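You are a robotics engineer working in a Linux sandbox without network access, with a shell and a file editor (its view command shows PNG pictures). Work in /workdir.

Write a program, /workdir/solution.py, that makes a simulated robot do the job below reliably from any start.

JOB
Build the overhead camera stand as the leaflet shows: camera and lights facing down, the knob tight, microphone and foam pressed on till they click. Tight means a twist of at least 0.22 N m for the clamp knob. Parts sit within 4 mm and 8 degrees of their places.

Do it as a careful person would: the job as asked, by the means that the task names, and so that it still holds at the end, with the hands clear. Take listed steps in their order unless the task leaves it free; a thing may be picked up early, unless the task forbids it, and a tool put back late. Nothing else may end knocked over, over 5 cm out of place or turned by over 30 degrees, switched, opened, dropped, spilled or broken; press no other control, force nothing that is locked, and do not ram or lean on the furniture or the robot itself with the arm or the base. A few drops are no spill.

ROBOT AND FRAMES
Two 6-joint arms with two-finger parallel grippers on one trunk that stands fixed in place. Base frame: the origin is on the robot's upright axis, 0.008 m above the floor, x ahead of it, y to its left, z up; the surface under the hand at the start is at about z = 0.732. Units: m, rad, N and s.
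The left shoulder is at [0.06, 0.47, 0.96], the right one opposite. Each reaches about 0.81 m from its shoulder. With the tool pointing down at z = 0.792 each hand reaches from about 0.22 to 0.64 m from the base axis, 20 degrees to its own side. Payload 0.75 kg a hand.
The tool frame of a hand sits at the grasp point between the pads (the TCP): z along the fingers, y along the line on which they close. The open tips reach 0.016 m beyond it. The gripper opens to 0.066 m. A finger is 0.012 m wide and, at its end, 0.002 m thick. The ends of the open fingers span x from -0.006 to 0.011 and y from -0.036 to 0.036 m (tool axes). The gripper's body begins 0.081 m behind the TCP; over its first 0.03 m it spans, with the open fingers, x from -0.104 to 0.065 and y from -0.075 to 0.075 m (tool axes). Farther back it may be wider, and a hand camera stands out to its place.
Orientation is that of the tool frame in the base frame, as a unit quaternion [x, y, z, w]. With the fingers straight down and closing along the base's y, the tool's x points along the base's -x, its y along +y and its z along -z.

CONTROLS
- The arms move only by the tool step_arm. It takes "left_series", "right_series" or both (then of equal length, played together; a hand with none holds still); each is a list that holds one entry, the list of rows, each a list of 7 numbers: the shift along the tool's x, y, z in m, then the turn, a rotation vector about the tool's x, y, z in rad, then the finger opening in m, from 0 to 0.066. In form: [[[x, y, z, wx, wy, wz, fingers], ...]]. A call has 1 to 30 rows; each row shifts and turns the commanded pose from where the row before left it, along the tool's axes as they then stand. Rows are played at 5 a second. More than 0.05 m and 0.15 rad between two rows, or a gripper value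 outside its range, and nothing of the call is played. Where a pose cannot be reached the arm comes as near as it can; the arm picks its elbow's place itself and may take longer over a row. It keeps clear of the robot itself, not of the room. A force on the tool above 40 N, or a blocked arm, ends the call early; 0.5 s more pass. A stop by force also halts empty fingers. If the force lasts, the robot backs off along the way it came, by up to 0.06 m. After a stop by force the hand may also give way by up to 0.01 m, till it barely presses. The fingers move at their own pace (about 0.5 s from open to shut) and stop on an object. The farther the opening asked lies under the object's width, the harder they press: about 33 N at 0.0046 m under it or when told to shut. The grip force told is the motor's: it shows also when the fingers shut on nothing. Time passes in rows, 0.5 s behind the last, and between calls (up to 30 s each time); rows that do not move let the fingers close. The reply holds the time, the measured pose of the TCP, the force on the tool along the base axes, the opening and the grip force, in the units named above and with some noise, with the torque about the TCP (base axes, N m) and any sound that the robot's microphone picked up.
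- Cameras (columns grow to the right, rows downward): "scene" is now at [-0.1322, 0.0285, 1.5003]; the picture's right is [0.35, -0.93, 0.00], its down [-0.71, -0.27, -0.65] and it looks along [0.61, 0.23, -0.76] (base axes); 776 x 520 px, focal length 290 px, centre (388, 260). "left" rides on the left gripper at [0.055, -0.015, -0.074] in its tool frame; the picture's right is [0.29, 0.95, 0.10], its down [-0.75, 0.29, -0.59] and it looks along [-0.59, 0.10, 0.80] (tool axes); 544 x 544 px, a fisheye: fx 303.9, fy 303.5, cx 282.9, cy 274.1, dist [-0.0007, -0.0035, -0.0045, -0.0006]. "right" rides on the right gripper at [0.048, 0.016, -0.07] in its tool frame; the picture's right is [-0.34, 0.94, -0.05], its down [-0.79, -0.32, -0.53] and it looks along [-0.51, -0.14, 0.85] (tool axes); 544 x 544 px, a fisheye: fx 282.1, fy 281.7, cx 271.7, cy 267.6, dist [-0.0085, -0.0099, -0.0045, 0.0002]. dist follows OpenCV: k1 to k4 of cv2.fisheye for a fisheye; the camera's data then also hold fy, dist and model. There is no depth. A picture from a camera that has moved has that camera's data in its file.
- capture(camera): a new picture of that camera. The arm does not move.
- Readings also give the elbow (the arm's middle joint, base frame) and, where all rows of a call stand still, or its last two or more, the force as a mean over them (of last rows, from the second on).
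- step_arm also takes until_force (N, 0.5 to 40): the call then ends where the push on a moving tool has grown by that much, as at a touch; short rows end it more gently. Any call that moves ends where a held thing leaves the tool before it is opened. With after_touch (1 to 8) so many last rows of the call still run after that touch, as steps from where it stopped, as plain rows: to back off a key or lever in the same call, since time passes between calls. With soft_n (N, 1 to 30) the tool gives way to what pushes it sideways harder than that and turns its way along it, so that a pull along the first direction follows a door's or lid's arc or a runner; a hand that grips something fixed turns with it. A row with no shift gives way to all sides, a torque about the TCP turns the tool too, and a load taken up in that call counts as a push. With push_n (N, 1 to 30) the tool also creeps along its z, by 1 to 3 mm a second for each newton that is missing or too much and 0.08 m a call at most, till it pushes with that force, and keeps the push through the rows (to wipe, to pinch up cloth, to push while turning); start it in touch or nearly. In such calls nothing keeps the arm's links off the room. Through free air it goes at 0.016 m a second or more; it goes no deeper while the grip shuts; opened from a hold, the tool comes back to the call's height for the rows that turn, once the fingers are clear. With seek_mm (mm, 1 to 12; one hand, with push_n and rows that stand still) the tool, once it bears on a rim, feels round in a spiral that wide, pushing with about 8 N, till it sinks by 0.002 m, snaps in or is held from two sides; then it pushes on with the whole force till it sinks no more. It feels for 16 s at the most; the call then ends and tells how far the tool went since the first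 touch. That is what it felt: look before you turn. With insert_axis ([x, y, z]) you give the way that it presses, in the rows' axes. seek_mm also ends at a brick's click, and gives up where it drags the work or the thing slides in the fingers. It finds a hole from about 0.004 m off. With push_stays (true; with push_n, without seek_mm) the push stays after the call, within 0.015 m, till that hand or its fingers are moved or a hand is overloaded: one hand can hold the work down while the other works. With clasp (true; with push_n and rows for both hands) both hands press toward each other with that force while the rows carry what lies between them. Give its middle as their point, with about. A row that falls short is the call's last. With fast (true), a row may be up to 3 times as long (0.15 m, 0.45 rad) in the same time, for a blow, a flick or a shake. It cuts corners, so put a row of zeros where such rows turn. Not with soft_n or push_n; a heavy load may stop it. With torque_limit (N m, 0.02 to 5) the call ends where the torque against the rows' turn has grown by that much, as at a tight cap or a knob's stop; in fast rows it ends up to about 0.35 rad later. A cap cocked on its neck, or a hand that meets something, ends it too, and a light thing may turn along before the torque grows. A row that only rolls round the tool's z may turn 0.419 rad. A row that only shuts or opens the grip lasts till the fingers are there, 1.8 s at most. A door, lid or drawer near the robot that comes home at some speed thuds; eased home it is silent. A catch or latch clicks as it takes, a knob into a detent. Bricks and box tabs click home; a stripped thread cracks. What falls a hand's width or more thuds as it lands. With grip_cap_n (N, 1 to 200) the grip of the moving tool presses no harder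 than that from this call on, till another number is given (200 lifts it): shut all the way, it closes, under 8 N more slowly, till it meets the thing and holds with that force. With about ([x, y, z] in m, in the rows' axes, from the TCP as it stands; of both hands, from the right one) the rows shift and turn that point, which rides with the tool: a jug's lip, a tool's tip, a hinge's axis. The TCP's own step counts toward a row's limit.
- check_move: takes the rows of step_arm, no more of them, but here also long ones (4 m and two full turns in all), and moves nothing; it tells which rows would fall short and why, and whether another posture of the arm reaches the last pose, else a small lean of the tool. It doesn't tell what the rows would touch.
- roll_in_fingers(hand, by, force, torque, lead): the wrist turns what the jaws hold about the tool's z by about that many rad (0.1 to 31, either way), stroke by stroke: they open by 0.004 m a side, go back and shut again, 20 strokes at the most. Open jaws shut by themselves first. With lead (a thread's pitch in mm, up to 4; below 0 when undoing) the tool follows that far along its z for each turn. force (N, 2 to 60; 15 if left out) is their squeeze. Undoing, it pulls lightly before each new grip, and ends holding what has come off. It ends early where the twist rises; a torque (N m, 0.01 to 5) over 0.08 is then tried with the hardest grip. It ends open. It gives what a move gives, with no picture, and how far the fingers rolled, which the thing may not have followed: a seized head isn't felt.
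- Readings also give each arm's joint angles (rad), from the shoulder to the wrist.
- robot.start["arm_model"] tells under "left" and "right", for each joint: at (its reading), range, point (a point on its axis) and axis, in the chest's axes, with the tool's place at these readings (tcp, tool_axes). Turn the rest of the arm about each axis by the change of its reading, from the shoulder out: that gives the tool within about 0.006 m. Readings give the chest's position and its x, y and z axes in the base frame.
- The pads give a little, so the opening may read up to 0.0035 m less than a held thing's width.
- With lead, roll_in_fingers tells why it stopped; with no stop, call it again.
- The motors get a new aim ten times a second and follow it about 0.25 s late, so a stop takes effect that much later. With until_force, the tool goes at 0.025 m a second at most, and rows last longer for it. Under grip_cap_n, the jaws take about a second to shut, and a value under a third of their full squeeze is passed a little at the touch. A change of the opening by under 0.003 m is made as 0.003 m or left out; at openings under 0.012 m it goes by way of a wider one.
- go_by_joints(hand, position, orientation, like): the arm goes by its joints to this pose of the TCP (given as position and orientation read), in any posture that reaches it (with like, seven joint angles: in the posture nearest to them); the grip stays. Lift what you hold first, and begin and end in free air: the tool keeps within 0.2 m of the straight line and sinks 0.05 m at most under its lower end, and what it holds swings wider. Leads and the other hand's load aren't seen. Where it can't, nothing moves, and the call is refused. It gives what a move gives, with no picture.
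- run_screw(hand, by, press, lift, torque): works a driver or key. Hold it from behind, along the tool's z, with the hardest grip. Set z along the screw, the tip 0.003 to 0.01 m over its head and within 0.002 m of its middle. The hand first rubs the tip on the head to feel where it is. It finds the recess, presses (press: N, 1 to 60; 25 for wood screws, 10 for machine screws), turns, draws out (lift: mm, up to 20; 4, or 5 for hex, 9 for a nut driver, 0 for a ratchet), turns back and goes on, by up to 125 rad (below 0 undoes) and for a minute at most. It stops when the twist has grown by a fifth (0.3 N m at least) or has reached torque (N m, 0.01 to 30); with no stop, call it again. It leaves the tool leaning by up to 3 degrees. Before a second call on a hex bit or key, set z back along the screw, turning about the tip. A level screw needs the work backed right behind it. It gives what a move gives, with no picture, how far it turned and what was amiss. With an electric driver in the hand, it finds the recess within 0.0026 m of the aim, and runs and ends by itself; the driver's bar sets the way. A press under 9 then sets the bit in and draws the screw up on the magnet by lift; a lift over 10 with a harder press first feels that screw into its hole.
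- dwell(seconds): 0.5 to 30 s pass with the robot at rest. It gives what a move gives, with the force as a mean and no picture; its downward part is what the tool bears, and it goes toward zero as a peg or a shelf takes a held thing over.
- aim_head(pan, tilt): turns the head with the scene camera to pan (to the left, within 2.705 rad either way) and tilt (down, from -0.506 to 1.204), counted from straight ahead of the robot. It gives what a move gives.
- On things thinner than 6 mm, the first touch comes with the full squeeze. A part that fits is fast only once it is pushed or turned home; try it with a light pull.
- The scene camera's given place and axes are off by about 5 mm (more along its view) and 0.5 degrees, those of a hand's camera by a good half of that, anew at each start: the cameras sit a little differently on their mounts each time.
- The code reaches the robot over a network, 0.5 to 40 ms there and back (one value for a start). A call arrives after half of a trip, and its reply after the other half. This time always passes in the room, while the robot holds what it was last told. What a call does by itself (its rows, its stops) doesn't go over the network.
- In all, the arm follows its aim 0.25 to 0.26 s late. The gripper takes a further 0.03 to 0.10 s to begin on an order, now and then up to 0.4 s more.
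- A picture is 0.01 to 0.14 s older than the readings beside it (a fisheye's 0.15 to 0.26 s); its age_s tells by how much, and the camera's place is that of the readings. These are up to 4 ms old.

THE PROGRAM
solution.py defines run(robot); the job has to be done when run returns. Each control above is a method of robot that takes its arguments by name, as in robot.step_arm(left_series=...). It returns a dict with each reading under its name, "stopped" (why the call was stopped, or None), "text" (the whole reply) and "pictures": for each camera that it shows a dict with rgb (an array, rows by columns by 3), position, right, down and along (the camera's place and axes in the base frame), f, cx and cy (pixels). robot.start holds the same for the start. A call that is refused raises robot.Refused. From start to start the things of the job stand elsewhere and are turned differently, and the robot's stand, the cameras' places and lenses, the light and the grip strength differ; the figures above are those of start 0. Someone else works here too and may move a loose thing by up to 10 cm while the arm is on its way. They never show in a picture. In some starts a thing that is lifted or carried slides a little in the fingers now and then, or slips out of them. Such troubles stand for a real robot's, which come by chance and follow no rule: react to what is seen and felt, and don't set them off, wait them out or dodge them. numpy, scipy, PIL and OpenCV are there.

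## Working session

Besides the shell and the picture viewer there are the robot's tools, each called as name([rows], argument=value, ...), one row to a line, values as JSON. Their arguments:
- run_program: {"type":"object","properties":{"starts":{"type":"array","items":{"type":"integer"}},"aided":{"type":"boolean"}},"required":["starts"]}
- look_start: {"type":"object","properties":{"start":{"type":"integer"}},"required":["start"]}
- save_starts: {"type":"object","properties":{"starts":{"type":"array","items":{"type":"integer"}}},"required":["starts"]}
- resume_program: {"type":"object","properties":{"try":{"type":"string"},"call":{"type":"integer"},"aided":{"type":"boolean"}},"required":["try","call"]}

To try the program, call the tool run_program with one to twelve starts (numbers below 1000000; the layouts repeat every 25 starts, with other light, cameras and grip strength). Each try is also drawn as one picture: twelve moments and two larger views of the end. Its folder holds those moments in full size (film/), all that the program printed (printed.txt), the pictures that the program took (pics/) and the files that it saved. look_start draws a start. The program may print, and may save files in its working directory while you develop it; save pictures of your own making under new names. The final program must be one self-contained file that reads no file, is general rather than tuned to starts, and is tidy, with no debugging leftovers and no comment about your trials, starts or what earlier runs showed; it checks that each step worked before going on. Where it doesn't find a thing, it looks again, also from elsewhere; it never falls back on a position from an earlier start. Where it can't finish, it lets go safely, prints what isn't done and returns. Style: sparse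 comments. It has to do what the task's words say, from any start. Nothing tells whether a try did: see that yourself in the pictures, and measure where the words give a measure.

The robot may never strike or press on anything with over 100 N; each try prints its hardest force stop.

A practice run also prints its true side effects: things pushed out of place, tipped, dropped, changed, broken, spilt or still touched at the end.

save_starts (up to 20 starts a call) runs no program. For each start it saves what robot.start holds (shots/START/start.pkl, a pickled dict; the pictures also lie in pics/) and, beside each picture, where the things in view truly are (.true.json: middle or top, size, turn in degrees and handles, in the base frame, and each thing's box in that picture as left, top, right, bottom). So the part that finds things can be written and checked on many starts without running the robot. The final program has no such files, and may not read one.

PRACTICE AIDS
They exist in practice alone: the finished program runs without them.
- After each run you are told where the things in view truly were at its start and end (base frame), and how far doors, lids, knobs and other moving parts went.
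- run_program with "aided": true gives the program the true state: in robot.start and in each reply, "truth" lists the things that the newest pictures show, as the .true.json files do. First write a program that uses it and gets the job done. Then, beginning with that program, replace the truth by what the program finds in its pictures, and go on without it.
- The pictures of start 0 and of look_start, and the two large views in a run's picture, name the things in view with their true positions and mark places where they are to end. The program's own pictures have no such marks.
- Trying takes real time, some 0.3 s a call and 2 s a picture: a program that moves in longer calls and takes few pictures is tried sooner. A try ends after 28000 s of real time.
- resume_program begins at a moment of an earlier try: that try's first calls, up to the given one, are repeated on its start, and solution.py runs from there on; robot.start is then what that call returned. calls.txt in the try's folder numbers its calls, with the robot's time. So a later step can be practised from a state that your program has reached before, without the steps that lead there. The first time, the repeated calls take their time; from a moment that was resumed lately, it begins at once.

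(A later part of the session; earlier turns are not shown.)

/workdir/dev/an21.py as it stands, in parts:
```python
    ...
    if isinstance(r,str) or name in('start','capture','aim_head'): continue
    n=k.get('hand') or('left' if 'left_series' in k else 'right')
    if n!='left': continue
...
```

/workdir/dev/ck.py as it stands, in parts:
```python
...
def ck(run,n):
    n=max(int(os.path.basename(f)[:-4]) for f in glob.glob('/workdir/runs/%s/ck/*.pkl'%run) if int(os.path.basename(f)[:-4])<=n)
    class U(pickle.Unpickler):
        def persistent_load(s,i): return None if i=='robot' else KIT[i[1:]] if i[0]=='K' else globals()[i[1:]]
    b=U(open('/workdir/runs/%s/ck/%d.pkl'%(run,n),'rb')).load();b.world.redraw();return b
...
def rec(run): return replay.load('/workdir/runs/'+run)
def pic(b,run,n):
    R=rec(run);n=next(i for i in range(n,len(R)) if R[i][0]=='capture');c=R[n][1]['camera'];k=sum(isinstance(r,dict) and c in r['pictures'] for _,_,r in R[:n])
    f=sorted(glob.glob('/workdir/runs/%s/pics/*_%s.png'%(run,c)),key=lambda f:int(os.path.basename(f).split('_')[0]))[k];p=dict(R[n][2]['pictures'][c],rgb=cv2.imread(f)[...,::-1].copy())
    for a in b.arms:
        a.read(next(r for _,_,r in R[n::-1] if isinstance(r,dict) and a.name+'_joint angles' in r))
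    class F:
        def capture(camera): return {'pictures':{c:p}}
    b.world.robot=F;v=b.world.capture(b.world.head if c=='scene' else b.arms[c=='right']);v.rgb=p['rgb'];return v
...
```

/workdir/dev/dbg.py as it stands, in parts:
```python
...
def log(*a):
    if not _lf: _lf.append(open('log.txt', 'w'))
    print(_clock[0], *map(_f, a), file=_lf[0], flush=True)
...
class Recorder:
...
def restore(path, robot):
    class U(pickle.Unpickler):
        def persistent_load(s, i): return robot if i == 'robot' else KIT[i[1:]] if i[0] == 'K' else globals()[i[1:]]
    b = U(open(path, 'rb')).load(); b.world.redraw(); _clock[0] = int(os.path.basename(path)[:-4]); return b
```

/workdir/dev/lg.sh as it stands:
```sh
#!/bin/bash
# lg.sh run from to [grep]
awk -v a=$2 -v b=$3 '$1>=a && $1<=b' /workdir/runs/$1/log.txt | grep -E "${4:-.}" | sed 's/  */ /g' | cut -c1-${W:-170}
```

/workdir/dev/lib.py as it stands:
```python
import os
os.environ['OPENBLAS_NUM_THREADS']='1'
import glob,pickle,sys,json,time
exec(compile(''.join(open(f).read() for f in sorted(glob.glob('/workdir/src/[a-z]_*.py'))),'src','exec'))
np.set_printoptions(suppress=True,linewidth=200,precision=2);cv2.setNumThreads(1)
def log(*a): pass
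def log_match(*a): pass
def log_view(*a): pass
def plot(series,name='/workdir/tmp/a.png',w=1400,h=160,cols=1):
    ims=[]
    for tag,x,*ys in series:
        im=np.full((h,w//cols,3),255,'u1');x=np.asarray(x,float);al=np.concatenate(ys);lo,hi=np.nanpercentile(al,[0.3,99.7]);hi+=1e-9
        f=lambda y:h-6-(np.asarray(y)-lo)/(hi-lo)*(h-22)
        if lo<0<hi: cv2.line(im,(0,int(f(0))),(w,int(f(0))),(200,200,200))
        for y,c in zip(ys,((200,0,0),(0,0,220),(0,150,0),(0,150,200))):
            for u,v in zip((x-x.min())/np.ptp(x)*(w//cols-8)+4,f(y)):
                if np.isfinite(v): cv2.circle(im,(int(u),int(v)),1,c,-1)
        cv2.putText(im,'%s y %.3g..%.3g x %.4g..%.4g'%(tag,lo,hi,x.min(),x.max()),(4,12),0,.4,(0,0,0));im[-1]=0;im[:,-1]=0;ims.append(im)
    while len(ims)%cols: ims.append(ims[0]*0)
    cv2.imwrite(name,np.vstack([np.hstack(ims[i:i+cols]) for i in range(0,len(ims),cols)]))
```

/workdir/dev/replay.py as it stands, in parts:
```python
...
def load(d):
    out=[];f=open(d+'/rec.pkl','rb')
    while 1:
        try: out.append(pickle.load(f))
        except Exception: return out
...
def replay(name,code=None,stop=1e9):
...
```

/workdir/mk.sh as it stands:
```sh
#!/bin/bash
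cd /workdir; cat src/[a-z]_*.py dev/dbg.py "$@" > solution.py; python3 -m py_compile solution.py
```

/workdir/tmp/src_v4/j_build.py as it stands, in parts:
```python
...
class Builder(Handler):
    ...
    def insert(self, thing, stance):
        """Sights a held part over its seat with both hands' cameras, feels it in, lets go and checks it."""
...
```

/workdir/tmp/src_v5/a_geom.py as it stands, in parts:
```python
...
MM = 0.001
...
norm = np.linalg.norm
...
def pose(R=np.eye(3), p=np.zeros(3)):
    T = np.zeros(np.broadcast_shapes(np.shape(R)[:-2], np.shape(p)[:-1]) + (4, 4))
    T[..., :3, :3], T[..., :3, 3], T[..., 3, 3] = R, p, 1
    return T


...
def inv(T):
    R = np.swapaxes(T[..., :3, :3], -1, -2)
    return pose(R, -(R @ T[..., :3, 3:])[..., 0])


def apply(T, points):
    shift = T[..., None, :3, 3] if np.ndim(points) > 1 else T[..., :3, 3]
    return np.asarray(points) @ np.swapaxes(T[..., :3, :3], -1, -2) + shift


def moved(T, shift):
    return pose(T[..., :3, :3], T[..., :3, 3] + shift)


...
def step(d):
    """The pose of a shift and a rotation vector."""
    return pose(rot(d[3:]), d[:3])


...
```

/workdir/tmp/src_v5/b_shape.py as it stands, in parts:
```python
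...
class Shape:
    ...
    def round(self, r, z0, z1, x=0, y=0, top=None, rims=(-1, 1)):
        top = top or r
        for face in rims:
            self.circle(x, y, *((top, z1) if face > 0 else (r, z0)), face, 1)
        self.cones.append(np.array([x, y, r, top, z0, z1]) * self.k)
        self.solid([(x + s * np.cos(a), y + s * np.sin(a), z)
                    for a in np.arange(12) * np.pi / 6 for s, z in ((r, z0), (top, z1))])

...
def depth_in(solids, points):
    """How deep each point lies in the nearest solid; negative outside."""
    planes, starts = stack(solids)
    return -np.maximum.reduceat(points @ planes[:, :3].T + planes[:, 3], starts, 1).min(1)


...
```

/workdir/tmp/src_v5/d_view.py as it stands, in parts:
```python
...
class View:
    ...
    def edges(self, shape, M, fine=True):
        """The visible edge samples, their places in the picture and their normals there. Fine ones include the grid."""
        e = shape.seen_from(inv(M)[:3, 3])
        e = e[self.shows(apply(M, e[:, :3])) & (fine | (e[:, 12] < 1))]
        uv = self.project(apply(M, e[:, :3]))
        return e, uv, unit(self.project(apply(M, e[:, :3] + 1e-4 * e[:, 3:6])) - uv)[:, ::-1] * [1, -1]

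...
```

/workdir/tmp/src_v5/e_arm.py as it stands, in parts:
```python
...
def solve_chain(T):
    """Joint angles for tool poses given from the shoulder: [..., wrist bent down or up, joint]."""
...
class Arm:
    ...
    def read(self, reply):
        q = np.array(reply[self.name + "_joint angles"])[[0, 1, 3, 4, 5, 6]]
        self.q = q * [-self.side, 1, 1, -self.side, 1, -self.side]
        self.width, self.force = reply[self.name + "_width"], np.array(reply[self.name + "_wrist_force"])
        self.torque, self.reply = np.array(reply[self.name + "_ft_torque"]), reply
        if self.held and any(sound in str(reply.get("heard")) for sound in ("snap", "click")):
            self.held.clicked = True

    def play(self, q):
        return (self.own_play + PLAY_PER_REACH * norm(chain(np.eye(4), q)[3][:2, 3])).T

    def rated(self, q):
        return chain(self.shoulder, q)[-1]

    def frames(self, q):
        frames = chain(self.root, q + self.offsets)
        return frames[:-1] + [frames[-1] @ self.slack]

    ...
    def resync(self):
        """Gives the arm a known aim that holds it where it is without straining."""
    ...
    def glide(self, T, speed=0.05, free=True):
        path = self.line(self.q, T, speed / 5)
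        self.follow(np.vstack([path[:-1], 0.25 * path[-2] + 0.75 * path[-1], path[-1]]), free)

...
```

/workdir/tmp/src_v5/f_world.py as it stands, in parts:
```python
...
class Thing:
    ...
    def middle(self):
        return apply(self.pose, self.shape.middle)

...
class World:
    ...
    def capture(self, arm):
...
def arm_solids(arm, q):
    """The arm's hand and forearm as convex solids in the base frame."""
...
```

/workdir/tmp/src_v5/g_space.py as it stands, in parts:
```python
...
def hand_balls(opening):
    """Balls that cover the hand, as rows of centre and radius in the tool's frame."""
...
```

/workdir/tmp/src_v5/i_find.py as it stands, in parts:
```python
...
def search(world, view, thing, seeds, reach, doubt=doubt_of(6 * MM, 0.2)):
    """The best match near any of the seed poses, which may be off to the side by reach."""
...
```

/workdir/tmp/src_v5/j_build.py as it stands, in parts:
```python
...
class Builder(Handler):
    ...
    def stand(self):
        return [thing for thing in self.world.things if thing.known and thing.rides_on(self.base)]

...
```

View /workdir/tmp/a.png

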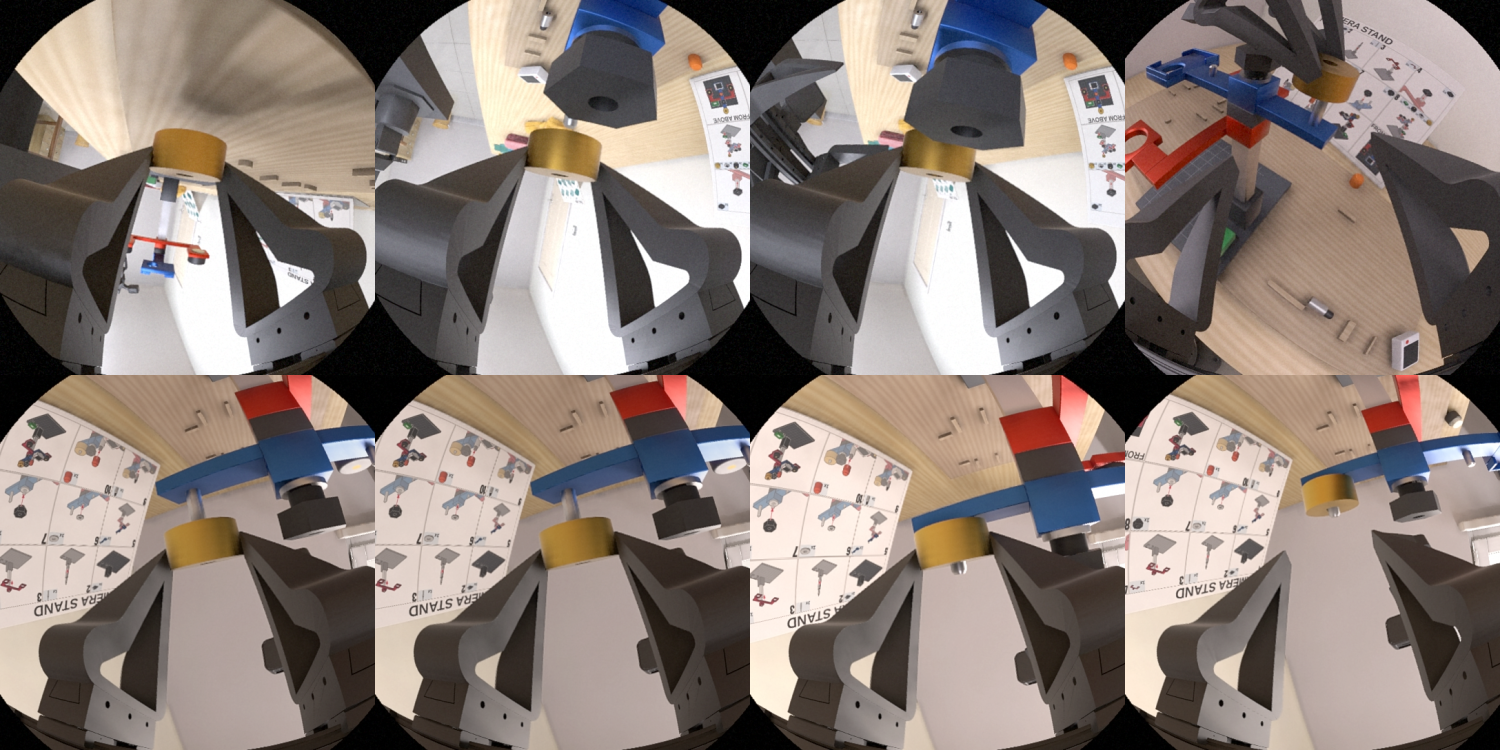

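```bash
cd /workdir && cat > tmp/t1.py <<'E'
exec(open('/workdir/dev/ck.py').read())
ims=[]
for run,rng in (('021_start60',(795,830)),('021_start70',(1160,1190))):
    R=rec(run);ns=[n for n in range(*rng) if R[n][0]=='capture'];print([(n,R[n][1]['camera']) for n in ns])
for run,ns in (('021_start60',(799,800,820,829)),('021_start70',(1161,1168,1184,1189))):
    b=ck(run,ns[-1])
    for n in ns:
        v=pic(b,run,n); ims.append(cv2.resize((255*(v.rgb/255.)**.75).astype('u1'),(500,500),interpolation=cv2.INTER_AREA))
cv2.imwrite('/workdir/tmp/a.png',np.vstack([np.hstack(ims[:4]),np.hstack(ims[4:])])[...,::-1])
E
python3 tmp/t1.py; ls runs/021_start60/film; grep -n "^82[0-9]\b" runs/021_start60/calls.txt | cut -c1-250 | head -8
```

```text
[(795, 'left'), (799, 'left'), (800, 'right'), (806, 'left'), (809, 'left'), (813, 'left'), (815, 'left'), (820, 'left'), (823, 'left'), (828, 'left'), (829, 'right')]
[(1162, 'right'), (1167, 'right'), (1168, 'left'), (1177, 'right'), (1184, 'right'), (1188, 'right'), (1189, 'left')]
00_0s.png
01_47s.png
02_125s.png
03_214s.png
04_427s.png
05_630s.png
06_864s.png
07_1064s.png
08_1455s.png
09_1712s.png
10_1977s.png
11_2085s.png
820:820 1277.5 s capture
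821:821 1284.4 s step_arm
822:822 1285.1 s go_by_joints
823:823 1285.2 s capture
824:824 1286.5 s step_arm
825:825 1293.3 s step_arm
826:826 1294.0 s go_by_joints
827:827 1295.2 s step_arm
```

View /workdir/tmp/a.png

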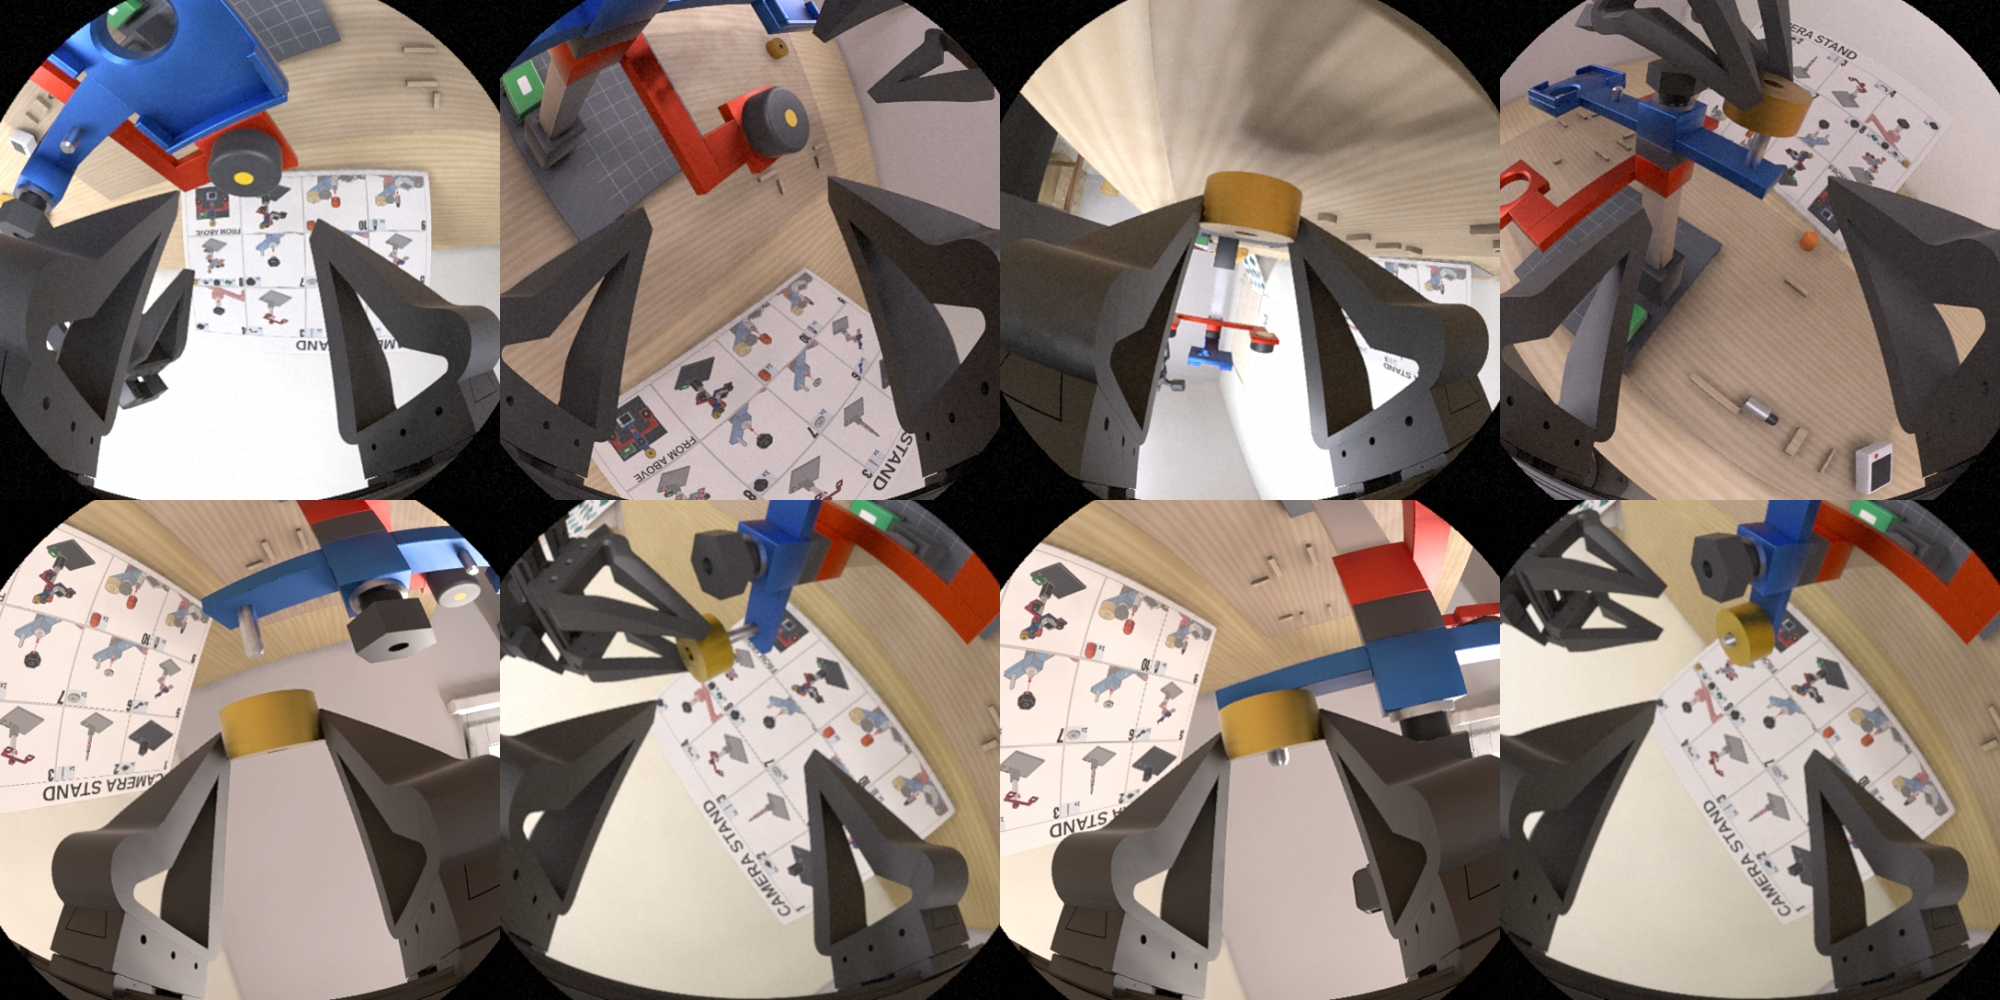

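```bash
cd /workdir && W=130 dev/lg.sh 021_start70 1177 1189 ' see ' ; echo; W=130 dev/lg.sh 021_start60 823 829 ' see '; echo;  W=150 dev/lg.sh 021_start56 1555 1581 | grep -v ' see '
```

```text
1177 see 830 r weight track ok 0.87 n61 s0 [-0.1 0.0 0.0 1.9 4.3 0.0]
1177 see 831 r base track BAD 0.63 n6 s1 [0.6 0.0 0.2 -0.2 -1.4 -1.9]
1177 see 832 r yoke track ok 0.76 n18 s3 [0.5 -0.2 -0.1 -1.6 -0.1 -0.1]
1177 see 833 r spacer track ok 0.65 n36 s3 [0.5 0.0 -0.0 -5.5 -0.9 2.2]
1177 see 834 r boom track ok 0.67 n139 s5 [-0.1 -0.1 -0.2 -1.6 -0.7 -0.7]
1177 see 835 r washer track ok 0.71 n32 s0 [0.1 0.0 -0.0 0.5 -2.3 -0.2]
1177 see 836 r knob track ok 0.85 n79 s1 [0.1 0.1 -0.1 -0.1 -1.7 0.1]
1177 see 837 r second light track BAD 0.29 n58 s2 [-0.0 0.4 0.3 0.9 -13.7 -2.3]
1184 see 838 r weight track ok 0.82 n53 s0 [0.3 -0.1 0.0 -1.4 -4.1 -0.0]
1184 see 839 r base track BAD 0.74 n9 s0 [-0.1 0.0 0.4 0.0 0.7 1.0]
1184 see 840 r post track BAD 0.02 n8 s0 [0.1 0.0 0.3 0.0 0.0 0.1]
1184 see 841 r yoke track BAD 0.36 n43 s5 [-0.4 0.1 0.7 -1.0 -0.9 -1.2]
1184 see 842 r spacer track BAD 0.41 n36 s3 [-0.0 -0.1 0.5 -3.4 -1.7 -1.2]
1184 see 843 r boom track BAD 0.41 n103 s6 [0.4 0.0 0.6 -4.2 0.4 -0.5]
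1184 see 844 r washer track ok 0.47 n24 s2 [0.2 0.1 0.4 -2.6 -4.3 0.0]
1184 see 845 r knob track BAD 0.26 n28 s1 [-0.0 0.1 -0.1 -0.2 -0.8 0.2]
1188 see 846 r base track BAD 0.71 n9 s0 [0.8 0.0 0.2 -0.0 -0.7 -2.9]
1188 see 847 r post track ok 0.73 n15 s0 [0.4 0.1 0.3 -0.4 0.0 0.4]
1188 see 848 r yoke track ok 0.86 n42 s0 [0.2 0.1 0.3 -2.0 -0.6 -5.6]
1188 see 849 r spacer track ok 0.98 n33 s0 [0.1 -0.0 -0.0 0.2 0.5 -3.7]
1188 see 850 r boom track ok 0.70 n177 s6 [1.3 0.3 0.6 -7.3 0.5 19.4]
1188 see 851 r washer track ok 0.63 n32 s1 [0.1 0.1 -0.0 -1.2 -4.4 0.0]
1188 see 852 r knob track ok 0.82 n144 s1 [-0.1 -0.2 -0.0 3.6 1.0 5.6]
1188 see 853 r second light track BAD 0.05 n60 s4 [0.7 -0.3 -1.0 7.6 -9.5 4.9]
1188 see 854 r weight track ok 0.70 n106 s0 [0.3 -0.4 -0.3 4.1 -2.6 -0.0]
1189 see 855 l post track ok 0.63 n10 s0 [-0.7 0.4 0.4 -0.1 -0.1 0.9]
1189 see 856 l yoke track ok 0.88 n48 s0 [0.1 -0.3 0.2 1.1 -0.1 5.2]
1189 see 857 l spacer track ok 0.69 n25 s1 [0.1 0.1 0.2 0.7 2.0 -10.3]
1189 see 858 l boom track ok 0.61 n125 s2 [-0.4 0.1 0.0 1.7 2.6 -5.7]
1189 see 859 l washer track ok 0.58 n22 s0 [-0.1 0.1 0.2 -1.9 1.1 0.4]
1189 see 860 l knob track ok 0.75 n158 s1 [0.1 -0.2 0.0 0.3 1.8 -0.2]
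1189 see 861 l weight track ok 0.74 n102 s1 [0.6 -0.1 0.2 -0.9 1.8 -1.7]

823 see 625 l weight track ok 0.90 n47 s0 [0.2 -0.2 0.1 3.3 -0.9 0.0]
823 see 626 l boom track ok 0.68 n29 s3 [0.4 -2.8 -0.3 2.6 1.0 -3.7]
823 see 627 l washer track ok 0.47 n11 s2 [0.4 0.1 -0.2 0.7 5.4 -1.0]
823 see 628 l knob track BAD 0.37 n138 s20 [-1.1 0.4 -2.0 -7.7 2.8 3.6]
828 see 629 l weight track ok 0.89 n32 s1 [-0.2 0.6 -0.1 0.9 5.1 -0.0]
828 see 630 l boom track ok 0.92 n25 s5 [-1.3 2.5 -0.2 -1.1 -1.7 -7.2]
828 see 631 l washer track ok 0.48 n15 s2 [-0.3 0.1 0.2 -1.9 -3.0 2.2]
828 see 632 l knob track ok 0.72 n138 s2 [0.1 -0.4 0.1 -8.6 1.0 6.0]
829 see 633 r base track ok 0.62 n309 s3 [-0.1 1.1 0.4 -2.5 1.5 1.3]
829 see 634 r post track ok 0.58 n46 s0 [0.1 -0.1 -0.0 0.3 0.3 -4.8]
829 see 635 r yoke track ok 0.84 n158 s0 [0.1 -0.0 0.0 -0.6 -1.3 6.1]
829 see 636 r spacer track ok 0.52 n20 s0 [-0.0 -0.1 -0.0 -0.2 0.2 -7.5]
829 see 637 r boom track ok 0.62 n438 s3 [0.5 0.4 -0.1 -3.7 4.9 6.6]
829 see 638 r washer track ok 0.64 n30 s1 [-0.0 0.1 -0.2 -4.7 -0.4 -0.0]
829 see 639 r knob track ok 0.84 n85 s0 [-0.1 -0.1 -0.1 -0.1 -0.4 -1.2]
829 see 640 r battery track ok 0.83 n35 s1 [-0.1 -0.4 -0.0 4.0 -0.5 -7.0]
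829 see 641 r first light track BAD 0.05 n49 s0 [-0.1 0.0 -0.1 -2.5 -1.5 -0.1]
829 see 642 r second light track BAD 0.10 n24 s0 [-0.1 -0.0 -0.1 0.9 1.5 -0.3]
829 see 643 r weight track ok 0.72 n88 s4 [-0.3 -0.9 0.3 7.5 -2.5 2.2]

1559 r over 12.3 [-0.700 0.000 0.000] [0.0 -0.2 0.0 2.9 -4.5 -0.1] F [0.2 1.7 -0.6] w 21.4 
1560 r h 10.2 [0.3 -0.9 -1.9 -5.0 1.5 -3.4] F [6.1 7.0 0.8] w 21.4 
1561 r h 8.2 [-0.8 -0.5 -2.2 -6.1 3.9 2.9] F [-3.9 -3.5 3.3] w 21.4 
1562 r h 6.2 [-1.5 -1.6 -3.2 -12.2 9.1 1.8] F [-3.0 -1.8 6.6] w 21.4 
1563 entered 2.4 10.2 0.9
1564 r h 1.0 [-0.5 -1.7 -8.7 -14.2 10.6 -2.2] F [-4.3 -3.7 3.3] w 21.4 
1565 r h 6.7 [0.1 -0.0 -3.8 -4.7 7.6 -3.3] F [-4.2 -5.0 -0.5] w 21.4 
1566 r h 4.2 [-0.7 -0.7 -6.3 -10.3 10.7 -0.2] F [-0.5 0.2 4.7] w 21.4 
1567 r press 6 [1.0 9.6 6.9] F [-0.3 0.3 10.3] w 21.4 
1568 r press 10 [4.1 5.6 17.4] F [-0.5 0.5 10.0] w 21.8 
1569 r press 14 [7.6 -0.3 41.6] F [0.0 1.2 13.9] w 21.4 
1570 FORCE right (2.7 4.7 17.5)
1570 r press 18 [12.2 -2.3 64.6] F [2.7 4.7 17.5] w 21.4 
1571 EVENT thud None
1571 r press 22 [25.9 -25.8 136.3] F [4.2 1.2 11.9] w 21.1 thud
1572 r press 26 [50.8 -67.0 249.2] F [10.1 6.9 8.5] w 21.4 
1573 FORCE right (11.7 11.3 20.1)
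1573 r press 30 [57.2 -72.2 268.4] F [11.7 11.3 20.1] w 21.4 
1574 FORCE right (10.2 11 27.2)
1574 r press 34 [58.2 -72.9 276.6] F [10.2 11.0 27.2] w 21.4 
1575 FORCE right (13.2 13.1 33.1)
1575 r press 38 [59.0 -73.3 281.0] F [13.2 13.1 33.1] w 21.4 
1576 EVENT None stopped in row 2 (right hand): the force on the tool passed its limit at 41 N (the readings are from after the stop); the commanded po
1577 TROUBLE the right arm stopped: stopped in row 2 (right hand): the force on the tool passed its limit at 41 N (the readings are from after the sto
1581 ===== foam t 2380 cpu 271
1581 plan foam ((right [0.518 0.043 0.968] lean 50 w 23 2.5))
```

```bash
cd /workdir && ls runs/021_start70 runs/021_start70/* | head -30; cat runs/021_start70/printed.txt | head; grep -l thud runs/*/log.txt | while read f; do echo $f $(grep thud $f | cut -c1-60 | tr '\n' ';'); done
```

```text
runs/021_start70/calls.txt
runs/021_start70/film.png
runs/021_start70/log.txt
runs/021_start70/printed.txt
runs/021_start70/rec.pkl
runs/021_start70/solution.py

runs/021_start70:
calls.txt
ck
dbg
film
film.png
log.txt
pics
printed.txt
rec.pkl
solution.py

runs/021_start70/ck:
1051.pkl
1099.pkl
1134.pkl
1189.pkl
133.pkl
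1425.pkl
1457.pkl
1511.pkl
163.pkl
1655.pkl
Stopped: the second light isn't mounted: it can't be found.
Not done: second light, microphone, foam.
runs/015_start12/log.txt opened t 1162.0 z 990.7 F [-0.8 2. -2.2] w 0.0436 0.0 [;
runs/020_start3/log.txt 1430 EVENT thud stopped in row 7 (right hand): the held thin;
runs/021_start56/log.txt 1571 EVENT thud None;1571 r press 22 [25.9 -25.8 136.3] F [4.2 1.2 11.9] w 21.;
runs/021_start60/log.txt 824 EVENT thud, thud None;825 EVENT thud None;
runs/021_start70/log.txt 1186 EVENT thud, thud, thud, thud None;
```

```bash
cd /workdir && cat dev/data.py | head -20; cat dev/replay.py; cat > tmp/t1.py <<'E'
exec(open('/workdir/dev/ck.py').read())
run='021_start60';b=ck(run,800);R=rec(run);arm=b.arms[0]
arm.read(R[819][2])
rows=R[821][1]['left_series'][0]
T=arm.rated(arm.q-arm.play(arm.q)[0]);q=arm.q
balls=hand_balls(0.033)
def rep(q,tag):
    F=arm.frames(q);P=apply(F[-1],balls[:,:3]);out=[]
    for t in b.stand():
        d=-depth_in(t.solids,P)-balls[:,3];i=d.argmin()
        if d[i]<0.04: out.append((t.name,round(d[i]*1000),(balls[i]*1000).round().astype(int).tolist()))
    print(tag,F[-1][:3,3].round(3),out)
for i,r in enumerate(rows):
    T=T@step(np.array(r[:6]));both=solve_chain(inv(arm.shoulder)@T);q=both[abs(both-q).sum(1).argmin()]
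    if i>12: rep(q+arm.play(q)[0],i)
for n in (821,822,824,827,830):
    arm.read(R[n][2]);rep(arm.q,n)
for t in b.stand(): print(t.name,t.middle.round(3))
E
python3 tmp/t1.py
```

```text
exec(open('/workdir/dev/lib.py').read())
NAMES={'stand base':'base','post':'post','lamp yoke':'yoke','spacer block':'spacer','boom':'boom','washer':'washer','counterweight':'weight','camera':'camera','puck light':'first light','spare battery':'battery','clamp knob':'knob','microphone':'microphone','foam windshield':'foam'}
STARTS=[1,7,10,11,14,22,23,24,30,34]
def raw(st): return pickle.load(open('/workdir/runs/016_start%d/views.pkl'%st,'rb'))
def mont(ims,size,name='/workdir/tmp/a.png',tags=None,W=1500):
    ims=[cv2.resize(np.ascontiguousarray(i),size,interpolation=cv2.INTER_AREA) for i in ims];c=min(len(ims),W//size[0])
    for i,t in zip(ims,tags or []): cv2.putText(i,str(t),(3,13),0,.42,(255,255,0),1,cv2.LINE_AA)
    while len(ims)%c: ims.append(ims[0]*0)
    cv2.imwrite(name,np.vstack([np.hstack(ims[i:i+c]) for i in range(0,len(ims),c)])[...,::-1])
class FakeRobot:
    def __init__(s,st): s.start=pickle.load(open('/workdir/runs/016_start%d/rec.pkl'%st,'rb'))[2]
def setup(st):
    d=raw(st);r=FakeRobot(st);arms={n:Arm(r,n,k) for n,k in(('left',1),('right',-1))}
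    T={n:Thing(n,KIT[n]) for n in KIT};w=World(r,list(arms.values()),list(T.values()));w.scale=d['scale'];w.redraw()
    for n,a in arms.items(): a.__dict__.update(d['arms'][n]);a.q=a.home
    w.P[:49,:49]=d['P'][:49,:49];w.put(T['base'],d['base'],doubt_of(.001,.003));w.table_height=d['base'][2,3]-.008
    V=[]
    for v in d['views']:
        a=arms[v['arm']];a.q=v['q'];a.width=v['width'];x=View(v['picture'],a);x.tag={'puck':'first light','puck2':'second light'}.get(v['tag'],v['tag']);x.rgb=v['picture']['rgb'];V.append(x);a.q=a.home
    tr={}
import os
os.environ['OPENBLAS_NUM_THREADS']='1'
import sys,pickle,glob,cv2,numpy as np,traceback
def load(d):
    out=[];f=open(d+'/rec.pkl','rb')
    while 1:
        try: out.append(pickle.load(f))
        except Exception: return out
class End(BaseException): pass
class Replay:
    class Refused(Exception): pass
    def __init__(s,d,stop=1e9,dirs=None):
        s.d=d;s.rec=load(d);s.i=0;s.stop=stop;s.pics={c:[f for x in dirs or [d] for f in sorted(glob.glob(x+'/pics/*_%s.png'%c),key=lambda f:int(os.path.basename(f).split('_')[0]))] for c in('left','right','scene')};s.start=s._next('start')
    def _next(s,name):
        if s.i>=min(len(s.rec),s.stop) or s.rec[s.i][0]!=name: raise End('call %d %s'%(s.i,name))
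        _,k,r=s.rec[s.i];s.i+=1
        if isinstance(r,str): raise s.Refused(r)
        return dict(r,pictures={c:dict(p,rgb=cv2.imread(s.pics[c].pop(0))[...,::-1].copy()) for c,p in r['pictures'].items()})
    def __getattr__(s,name): return lambda **k:s._next(name)
def replay(name,code=None,stop=1e9):
    d=sorted(glob.glob('/workdir/runs/'+name))[-1];os.makedirs('/workdir/runs/replay',exist_ok=True);os.chdir('/workdir/runs/replay')
    f=code or d+'/solution.py';G={};exec(compile(open(f).read(),f,'exec'),G);F={}
    try: G['run'](Replay(d,stop))
    except BaseException as e:
        print(repr(e))
        for fr,_ in traceback.walk_tb(e.__traceback__): F[fr.f_code.co_name]=fr.f_locals
    return G,F
13 [0.48 0.08 1.01] []
14 [0.48 0.07 1.01] []
15 [0.48 0.05 1.02] []
16 [0.48 0.02 1.04] []
17 [0.47 0.01 1.05] []
18 [ 0.47 -0.01  1.05] []
19 [ 0.47 -0.02  1.06] []
20 [ 0.47 -0.03  1.05] []
21 [ 0.46 -0.05  1.04] []
22 [ 0.46 -0.07  1.02] [('post', 37, [8, -18, 16, 0]), ('knob', 29, [8, -18, 16, 0])]
23 [ 0.45 -0.1   1.01] [('post', 23, [8, -18, 16, 0]), ('boom', 28, [8, -17, 16, 0]), ('washer', 33, [8, -18, 16, 0]), ('knob', 15, [8, -18, 16, 0])]
24 [ 0.45 -0.11  1.  ] [('post', 20, [12, -18, -2, 1]), ('boom', 17, [8, -17, 16, 0]), ('washer', 24, [9, -17, 11, 1]), ('knob', 11, [11, -18, 5, 1])]
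25 [ 0.45 -0.12  0.99] [('post', 21, [15, -20, -19, 2]), ('boom', 11, [8, -17, 16, 0]), ('washer', 23, [53, -12, -76, 18]), ('knob', 12, [13, -19, -10, 1])]
26 [ 0.44 -0.13  0.99] [('post', 19, [17, 30, -46, 15]), ('spacer', 38, [8, -17, 16, 0]), ('boom', 12, [8, -17, 16, 0]), ('washer', 20, [53, -12, -76, 18]), ('knob', 11, [17, 30, -46, 15])]
27 [ 0.44 -0.13  0.99] [('post', 18, [17, 30, -46, 15]), ('spacer', 38, [9, 20, 11, 1]), ('boom', 13, [8, 17, 16, 0]), ('washer', 18, [53, 12, -76, 18]), ('knob', 10, [17, 30, -46, 15])]
821 [ 0.44 -0.12  1.  ] [('post', 28, [13, 19, -10, 1]), ('boom', 22, [8, 18, 16, 0]), ('washer', 31, [11, 18, 5, 1]), ('knob', 17, [53, 12, -76, 18])]
822 [ 0.44 -0.12  0.99] [('post', 23, [15, 20, -19, 2]), ('boom', 12, [8, 17, 16, 0]), ('washer', 25, [53, 12, -76, 18]), ('knob', 11, [13, 19, -10, 1])]
824 [ 0.44 -0.12  0.99] [('post', 18, [17, 30, -46, 15]), ('spacer', 36, [8, 18, 16, 0]), ('boom', 10, [4, 17, 16, 0]), ('washer', 22, [13, 19, -10, 1]), ('knob', 8, [15, 20, -19, 2])]
827 [ 0.44 -0.12  0.99] [('post', 18, [15, -20, -19, 2]), ('spacer', 38, [8, 18, 16, 0]), ('boom', 13, [4, -17, 16, 0]), ('washer', 22, [12, -18, -2, 1]), ('knob', 9, [15, -20, -19, 2])]
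830 [ 0.44 -0.13  0.99] [('post', 18, [17, 30, -46, 15]), ('spacer', 37, [8, 18, 16, 0]), ('boom', 11, [4, 17, 16, 0]), ('washer', 21, [53, 12, -76, 18]), ('knob', 9, [15, 20, -19, 2])]
base [ 0.43 -0.03  0.78]
post [ 0.44 -0.08  0.86]
yoke [ 0.43 -0.04  0.91]
spacer [ 0.44 -0.09  0.93]
boom [ 0.44 -0.06  0.95]
washer [ 0.44 -0.08  0.96]
knob [ 0.44 -0.08  0.97]
battery [ 0.38 -0.09  0.77]
first light [ 0.36 -0.02  0.91]
second light [ 0.51 -0.01  0.91]
```

```bash
cd /workdir && cat > tmp/t1.py <<'E'
exec(open('/workdir/dev/ck.py').read())
import re
for d in sorted(glob.glob('/workdir/runs/02[01]_start*')+glob.glob('/workdir/runs/019_start*')):
    run=os.path.basename(d);L=open(d+'/log.txt').read().split('\n')
    marks=[(int(l.split()[0]),l.split()[2]) for l in L if '=====' in l]
    idx=[i for i,m in enumerate(marks) if m[1]=='weight']
    if not idx: continue
    a,e=marks[idx[-1]][0],marks[idx[-1]+1][0]
    try: b=ck(run,e)
    except Exception as x: print(run,'no ck');continue
    R=rec(run)
    hl=[l for l in L if l.strip() and a<=int(l.split()[0])<=e and re.search(r' [lr] h ',l)]
    if not hl: continue
    arm=b.arms[hl[-1].split()[1]=='r'];best=(9,)
    for n in range(int(hl[0].split()[0]),int(hl[-1].split()[0])+4):
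        if R[n][0]=='capture':continue
        arm.read(R[n][2]);sol=arm_solids(arm,arm.q);k=b.knob;P=apply(k.pose,k.shape.edges[:,:3]);dd=-depth_in(sol,P).max()
        best=min(best,(dd,n))
    print(run,'knob clearance %.1f at %d'%(best[0]*1000,best[1]),'last',hl[-1].split()[0],[l[l.index('F '):l.index(' w ')] for l in hl[-2:]],[l for l in L if 'thud' in l][:1])
E
python3 tmp/t1.py
```

```text
019_start0 knob clearance 16.6 at 877 last 878 ['F [-1.5 1.3 2.4]', 'F [2.7 -3.0 9.7]'] []
019_start12 knob clearance 11.9 at 896 last 898 ['F [0.2 0.6 2.6]', 'F [1.6 -3.1 9.5]'] []
020_start21 knob clearance 9.4 at 935 last 933 ['F [-2.1 0.7 1.4]', 'F [0.7 0.4 1.6]'] []
020_start3 knob clearance 3.1 at 1227 last 1225 ['F [1.9 1.1 -0.2]', 'F [7.1 4.1 0.0]'] ['1430 EVENT thud stopped in row 7 (right hand): the held thing left the tool; the commanded pose is now the measured one']
021_start51 knob clearance 3.6 at 1315 last 1312 ['F [3.7 -6.9 -0.8]', 'F [2.9 -6.5 3.8]'] []
021_start53 knob clearance 2.4 at 1582 last 1579 ['F [2.2 2.4 2.8]', 'F [3.4 0.1 4.5]'] []
021_start55 knob clearance 2.6 at 1882 last 1883 ['F [3.4 -3.4 0.0]', 'F [4.2 -5.9 3.6]'] []
021_start56 knob clearance -0.0 at 1281 last 1278 ['F [-3.4 1.5 1.6]', 'F [1.1 -0.5 2.3]'] ['1571 EVENT thud None']
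021_start58 knob clearance 11.7 at 1774 last 1775 ['F [1.4 -0.1 2.7]', 'F [-0.2 -0.5 4.0]'] []
021_start59 knob clearance 2.7 at 1086 last 1083 ['F [7.7 4.1 -1.4]', 'F [-6.1 -2.6 -0.9]'] []
021_start60 knob clearance 1.6 at 844 last 844 ['F [4.2 -5.9 0.5]', 'F [-4.0 3.2 3.8]'] ['824 EVENT thud, thud None']
021_start63 knob clearance 4.1 at 1143 last 1144 ['F [-0.6 0.4 3.5]', 'F [-1.4 3.0 3.7]'] []
021_start70 knob clearance 1.8 at 1180 last 1183 ['F [0.6 1.2 -1.7]', 'F [2.6 1.0 4.3]'] ['1186 EVENT thud, thud, thud, thud None']
021_start72 knob clearance 26.1 at 2055 last 2057 ['F [-3.9 2.2 0.3]', 'F [0.6 0.0 8.0]'] []
```

```bash
cd /workdir && cat > solution.py <<'E'
import sys
sys.path.insert(0,'/workdir/dev')
import replay
def run(robot):
    R=replay.load('/workdir/runs/021_start60')
    robot.capture(camera='scene')
    for n in (821,822,824):
        name,k,_=R[n]
        r=getattr(robot,name)(**k);print(n,r['time_s'],r['left_position'],r['left_wrist_force'],r.get('heard'))
        robot.capture(camera='scene');robot.capture(camera='right')
    r=robot.dwell(seconds=2);print(r.get('heard'))
E
```

```text
(no output)
```

resume_program(try="021_start60", call=820)

```text
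start 60: the program ran to its end; ended at 1288 s after 11 calls; force stops 0; side effects: stand lamp1 on the floor; stand weight is still touched; picture: runs/022_start60/film.png
truly, at the start (base frame, m): stand base middle [0.432, -0.025, 0.781], turned -175.0 degrees; post middle [0.592, -0.024, 0.759], turned -39.0 degrees; lamp yoke middle [0.658, 0.292, 0.763], turned -178.0 degrees; spacer block middle [0.476, 0.293, 0.756], turned -101.0 degrees; boom middle [0.484, -0.269, 0.768], turned 139.0 degrees; washer middle [0.477, 0.194, 0.757], turned -58.0 degrees; counterweight middle [0.404, 0.281, 0.758], turned 119.0 degrees; camera middle [0.408, -0.39, 0.763], turned 42.0 degrees; puck light middle [0.312, 0.141, 0.755], turned -123.0 degrees; puck light middle [0.331, 0.36, 0.755], turned -3.0 degrees; spare battery middle [0.623, -0.289, 0.758], turned 58.0 degrees; clamp knob middle [0.631, 0.079, 0.759], turned -120.0 degrees; microphone middle [0.401, -0.242, 0.758], turned -174.0 degrees; foam windshield middle [0.63, -0.182, 0.761], turned -73.0 degrees; painting t-shirt middle [0.531, -0.776, 0.767], its own corners (two of the hem, then the upper outer ends) [[0.548, -0.785, 0.743], [0.517, -0.725, 0.743], [0.496, -0.688, 0.747], [0.593, -0.852, 0.742]], the middle of its top edge [0.535, -0.661, 0.743], 24% lying open
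truly, at the end (base frame, m): stand base middle [0.432, -0.024, 0.781], turned -174.0 degrees; post middle [0.438, -0.082, 0.866], turned -84.0 degrees; lamp yoke middle [0.434, -0.042, 0.913], turned -175.0 degrees; spacer block middle [0.438, -0.081, 0.93], turned -85.0 degrees; boom middle [0.435, -0.056, 0.952], turned -175.0 degrees; washer middle [0.437, -0.081, 0.959], turned -159.0 degrees; counterweight middle [0.44, -0.129, 0.977], turned 118.0 degrees; camera middle [0.408, -0.39, 0.763], turned 42.0 degrees; puck light middle [0.613, -0.021, 0.762], turned -159.0 degrees; puck light middle [0.222, 0.429, 0.015], turned -97.0 degrees; spare battery middle [0.38, -0.088, 0.772], turned -174.0 degrees; clamp knob middle [0.438, -0.081, 0.97], turned 163.0 degrees; microphone middle [0.401, -0.242, 0.758], turned -177.0 degrees; camera stand board middle [0.504, -0.029, 0.75], turned -92.0 degrees; camera stand leaflet middle [0.803, -0.054, 0.87], turned -102.0 degrees
821 1283.7 [0.4448, -0.1142, 1.0113] [-5.9, 6.7, -2.6] None
822 1284.4 [0.4441, -0.1137, 1.0107] [1.8, -2.3, -1.5] None
824 1285.7 [0.4442, -0.1131, 0.9966] [6.5, -9.1, -0.5] thud
thud
```

```bash
cd /workdir; ls runs/022_start60/pics; python3 - <<'E'
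import cv2,glob,numpy as np
fs=sorted(glob.glob('/workdir/runs/022_start60/pics/*scene.png'))[-4:]
ims=[cv2.resize(cv2.imread(f)[60:360,200:560],None,fx=2,fy=2,interpolation=cv2.INTER_CUBIC) for f in fs]
cv2.imwrite('/workdir/tmp/a.png',np.vstack([np.hstack(ims[:2]),np.hstack(ims[2:])]))
E
```

```text
879_left.json
879_left.png
880_scene.json
880_scene.png
882_scene.json
882_scene.png
883_right.json
883_right.png
885_scene.json
885_scene.png
886_right.json
886_right.png
888_scene.json
888_scene.png
889_right.json
889_right.png
```

View /workdir/tmp/a.png

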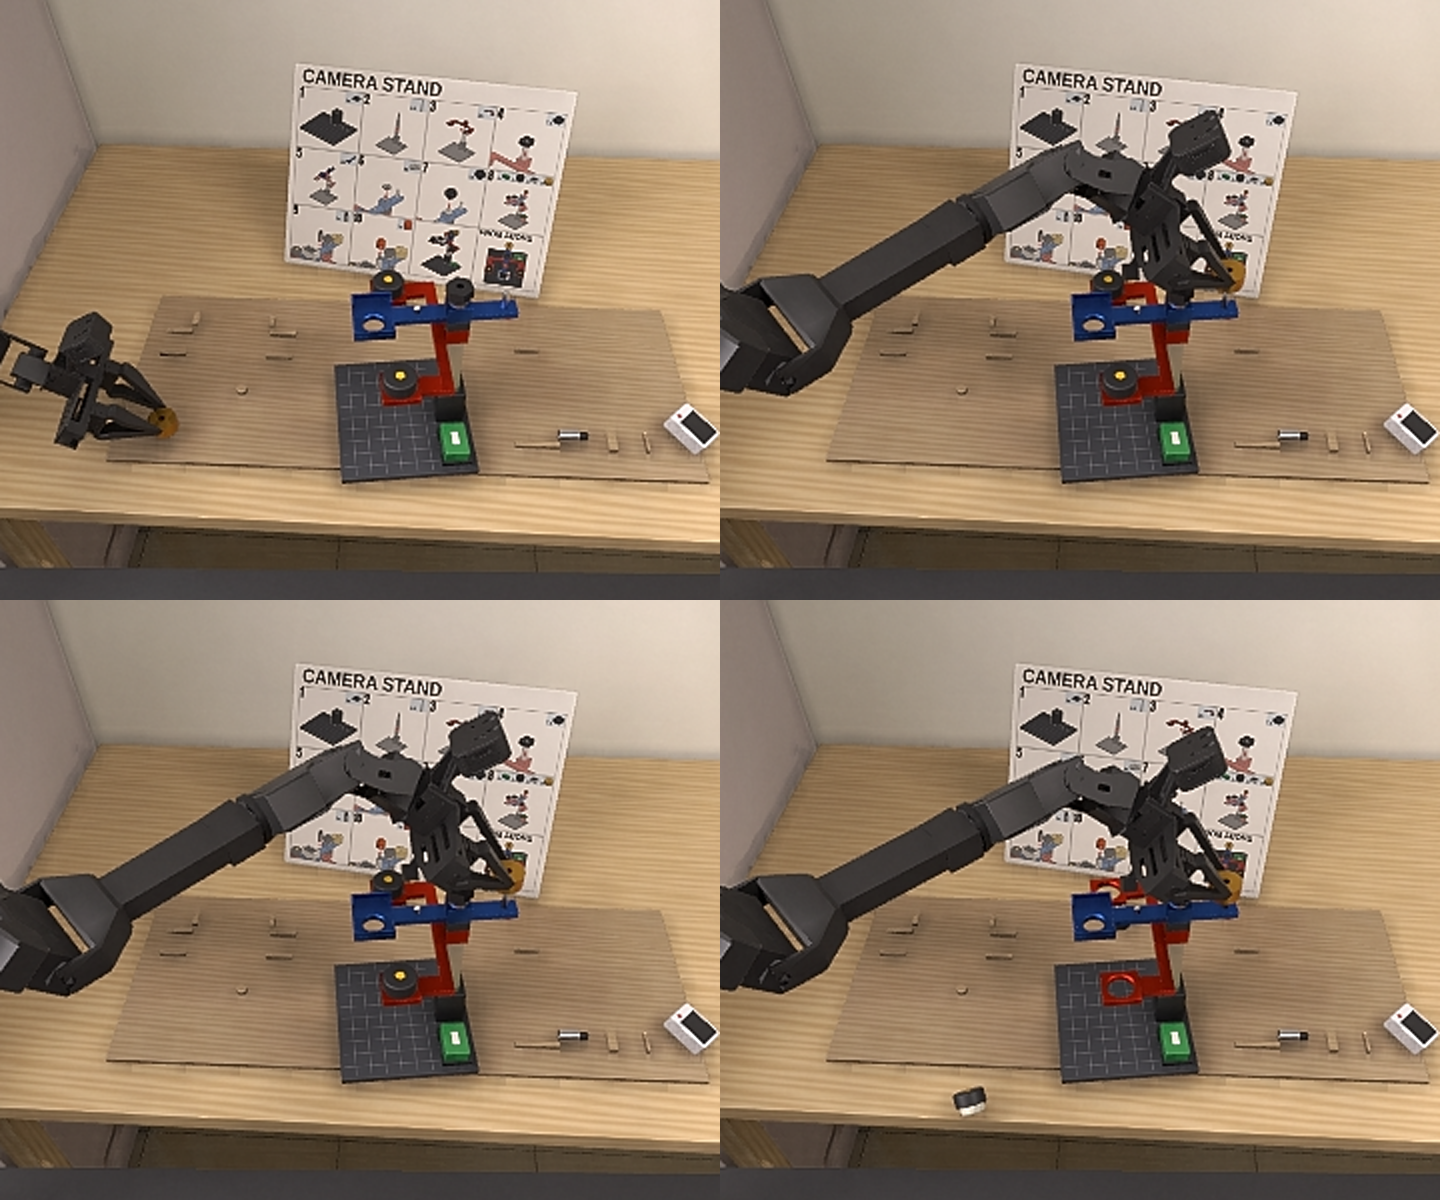

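```bash
cd /workdir && cat > dev/x1.py <<'E'
def run(robot):
    sys.path.insert(0,'/workdir/dev');import replay
    R=replay.load('/workdir/runs/021_start60')
    r=Recorder(robot);b=restore('/workdir/runs/021_start60/ck/800.pkl',r);arm=b.arms[0]
    def shot(): return robot.capture(camera='scene')['pictures']['scene']['rgb'].astype(float)
    ref=shot()
    def there(): return abs(shot()-ref)[240:260,390:410].mean()
    name,k,_=R[821];arm.read(robot.step_arm(**k));arm.opening=0;arm.resync()
    T=arm.pose
    for i in range(14):
        arm.glide(moved(T,-1.5*MM*i*Z));d=there()
        k=b.knob;dd=-depth_in(arm_solids(arm,arm.q),apply(k.pose,k.shape.edges[:,:3])).max()
        print(i,arm.reply['left_position'],arm.force,arm.reply.get('heard'),'diff %.1f'%d,'clear %.1f'%(dd*1000),'tcp-knob %.1f'%(1000*norm(arm.pose[:3,3]-k.middle)))
        if d>15: robot.capture(camera='left');break
E
./mk.sh dev/x1.py
```

```text
(no output)
```

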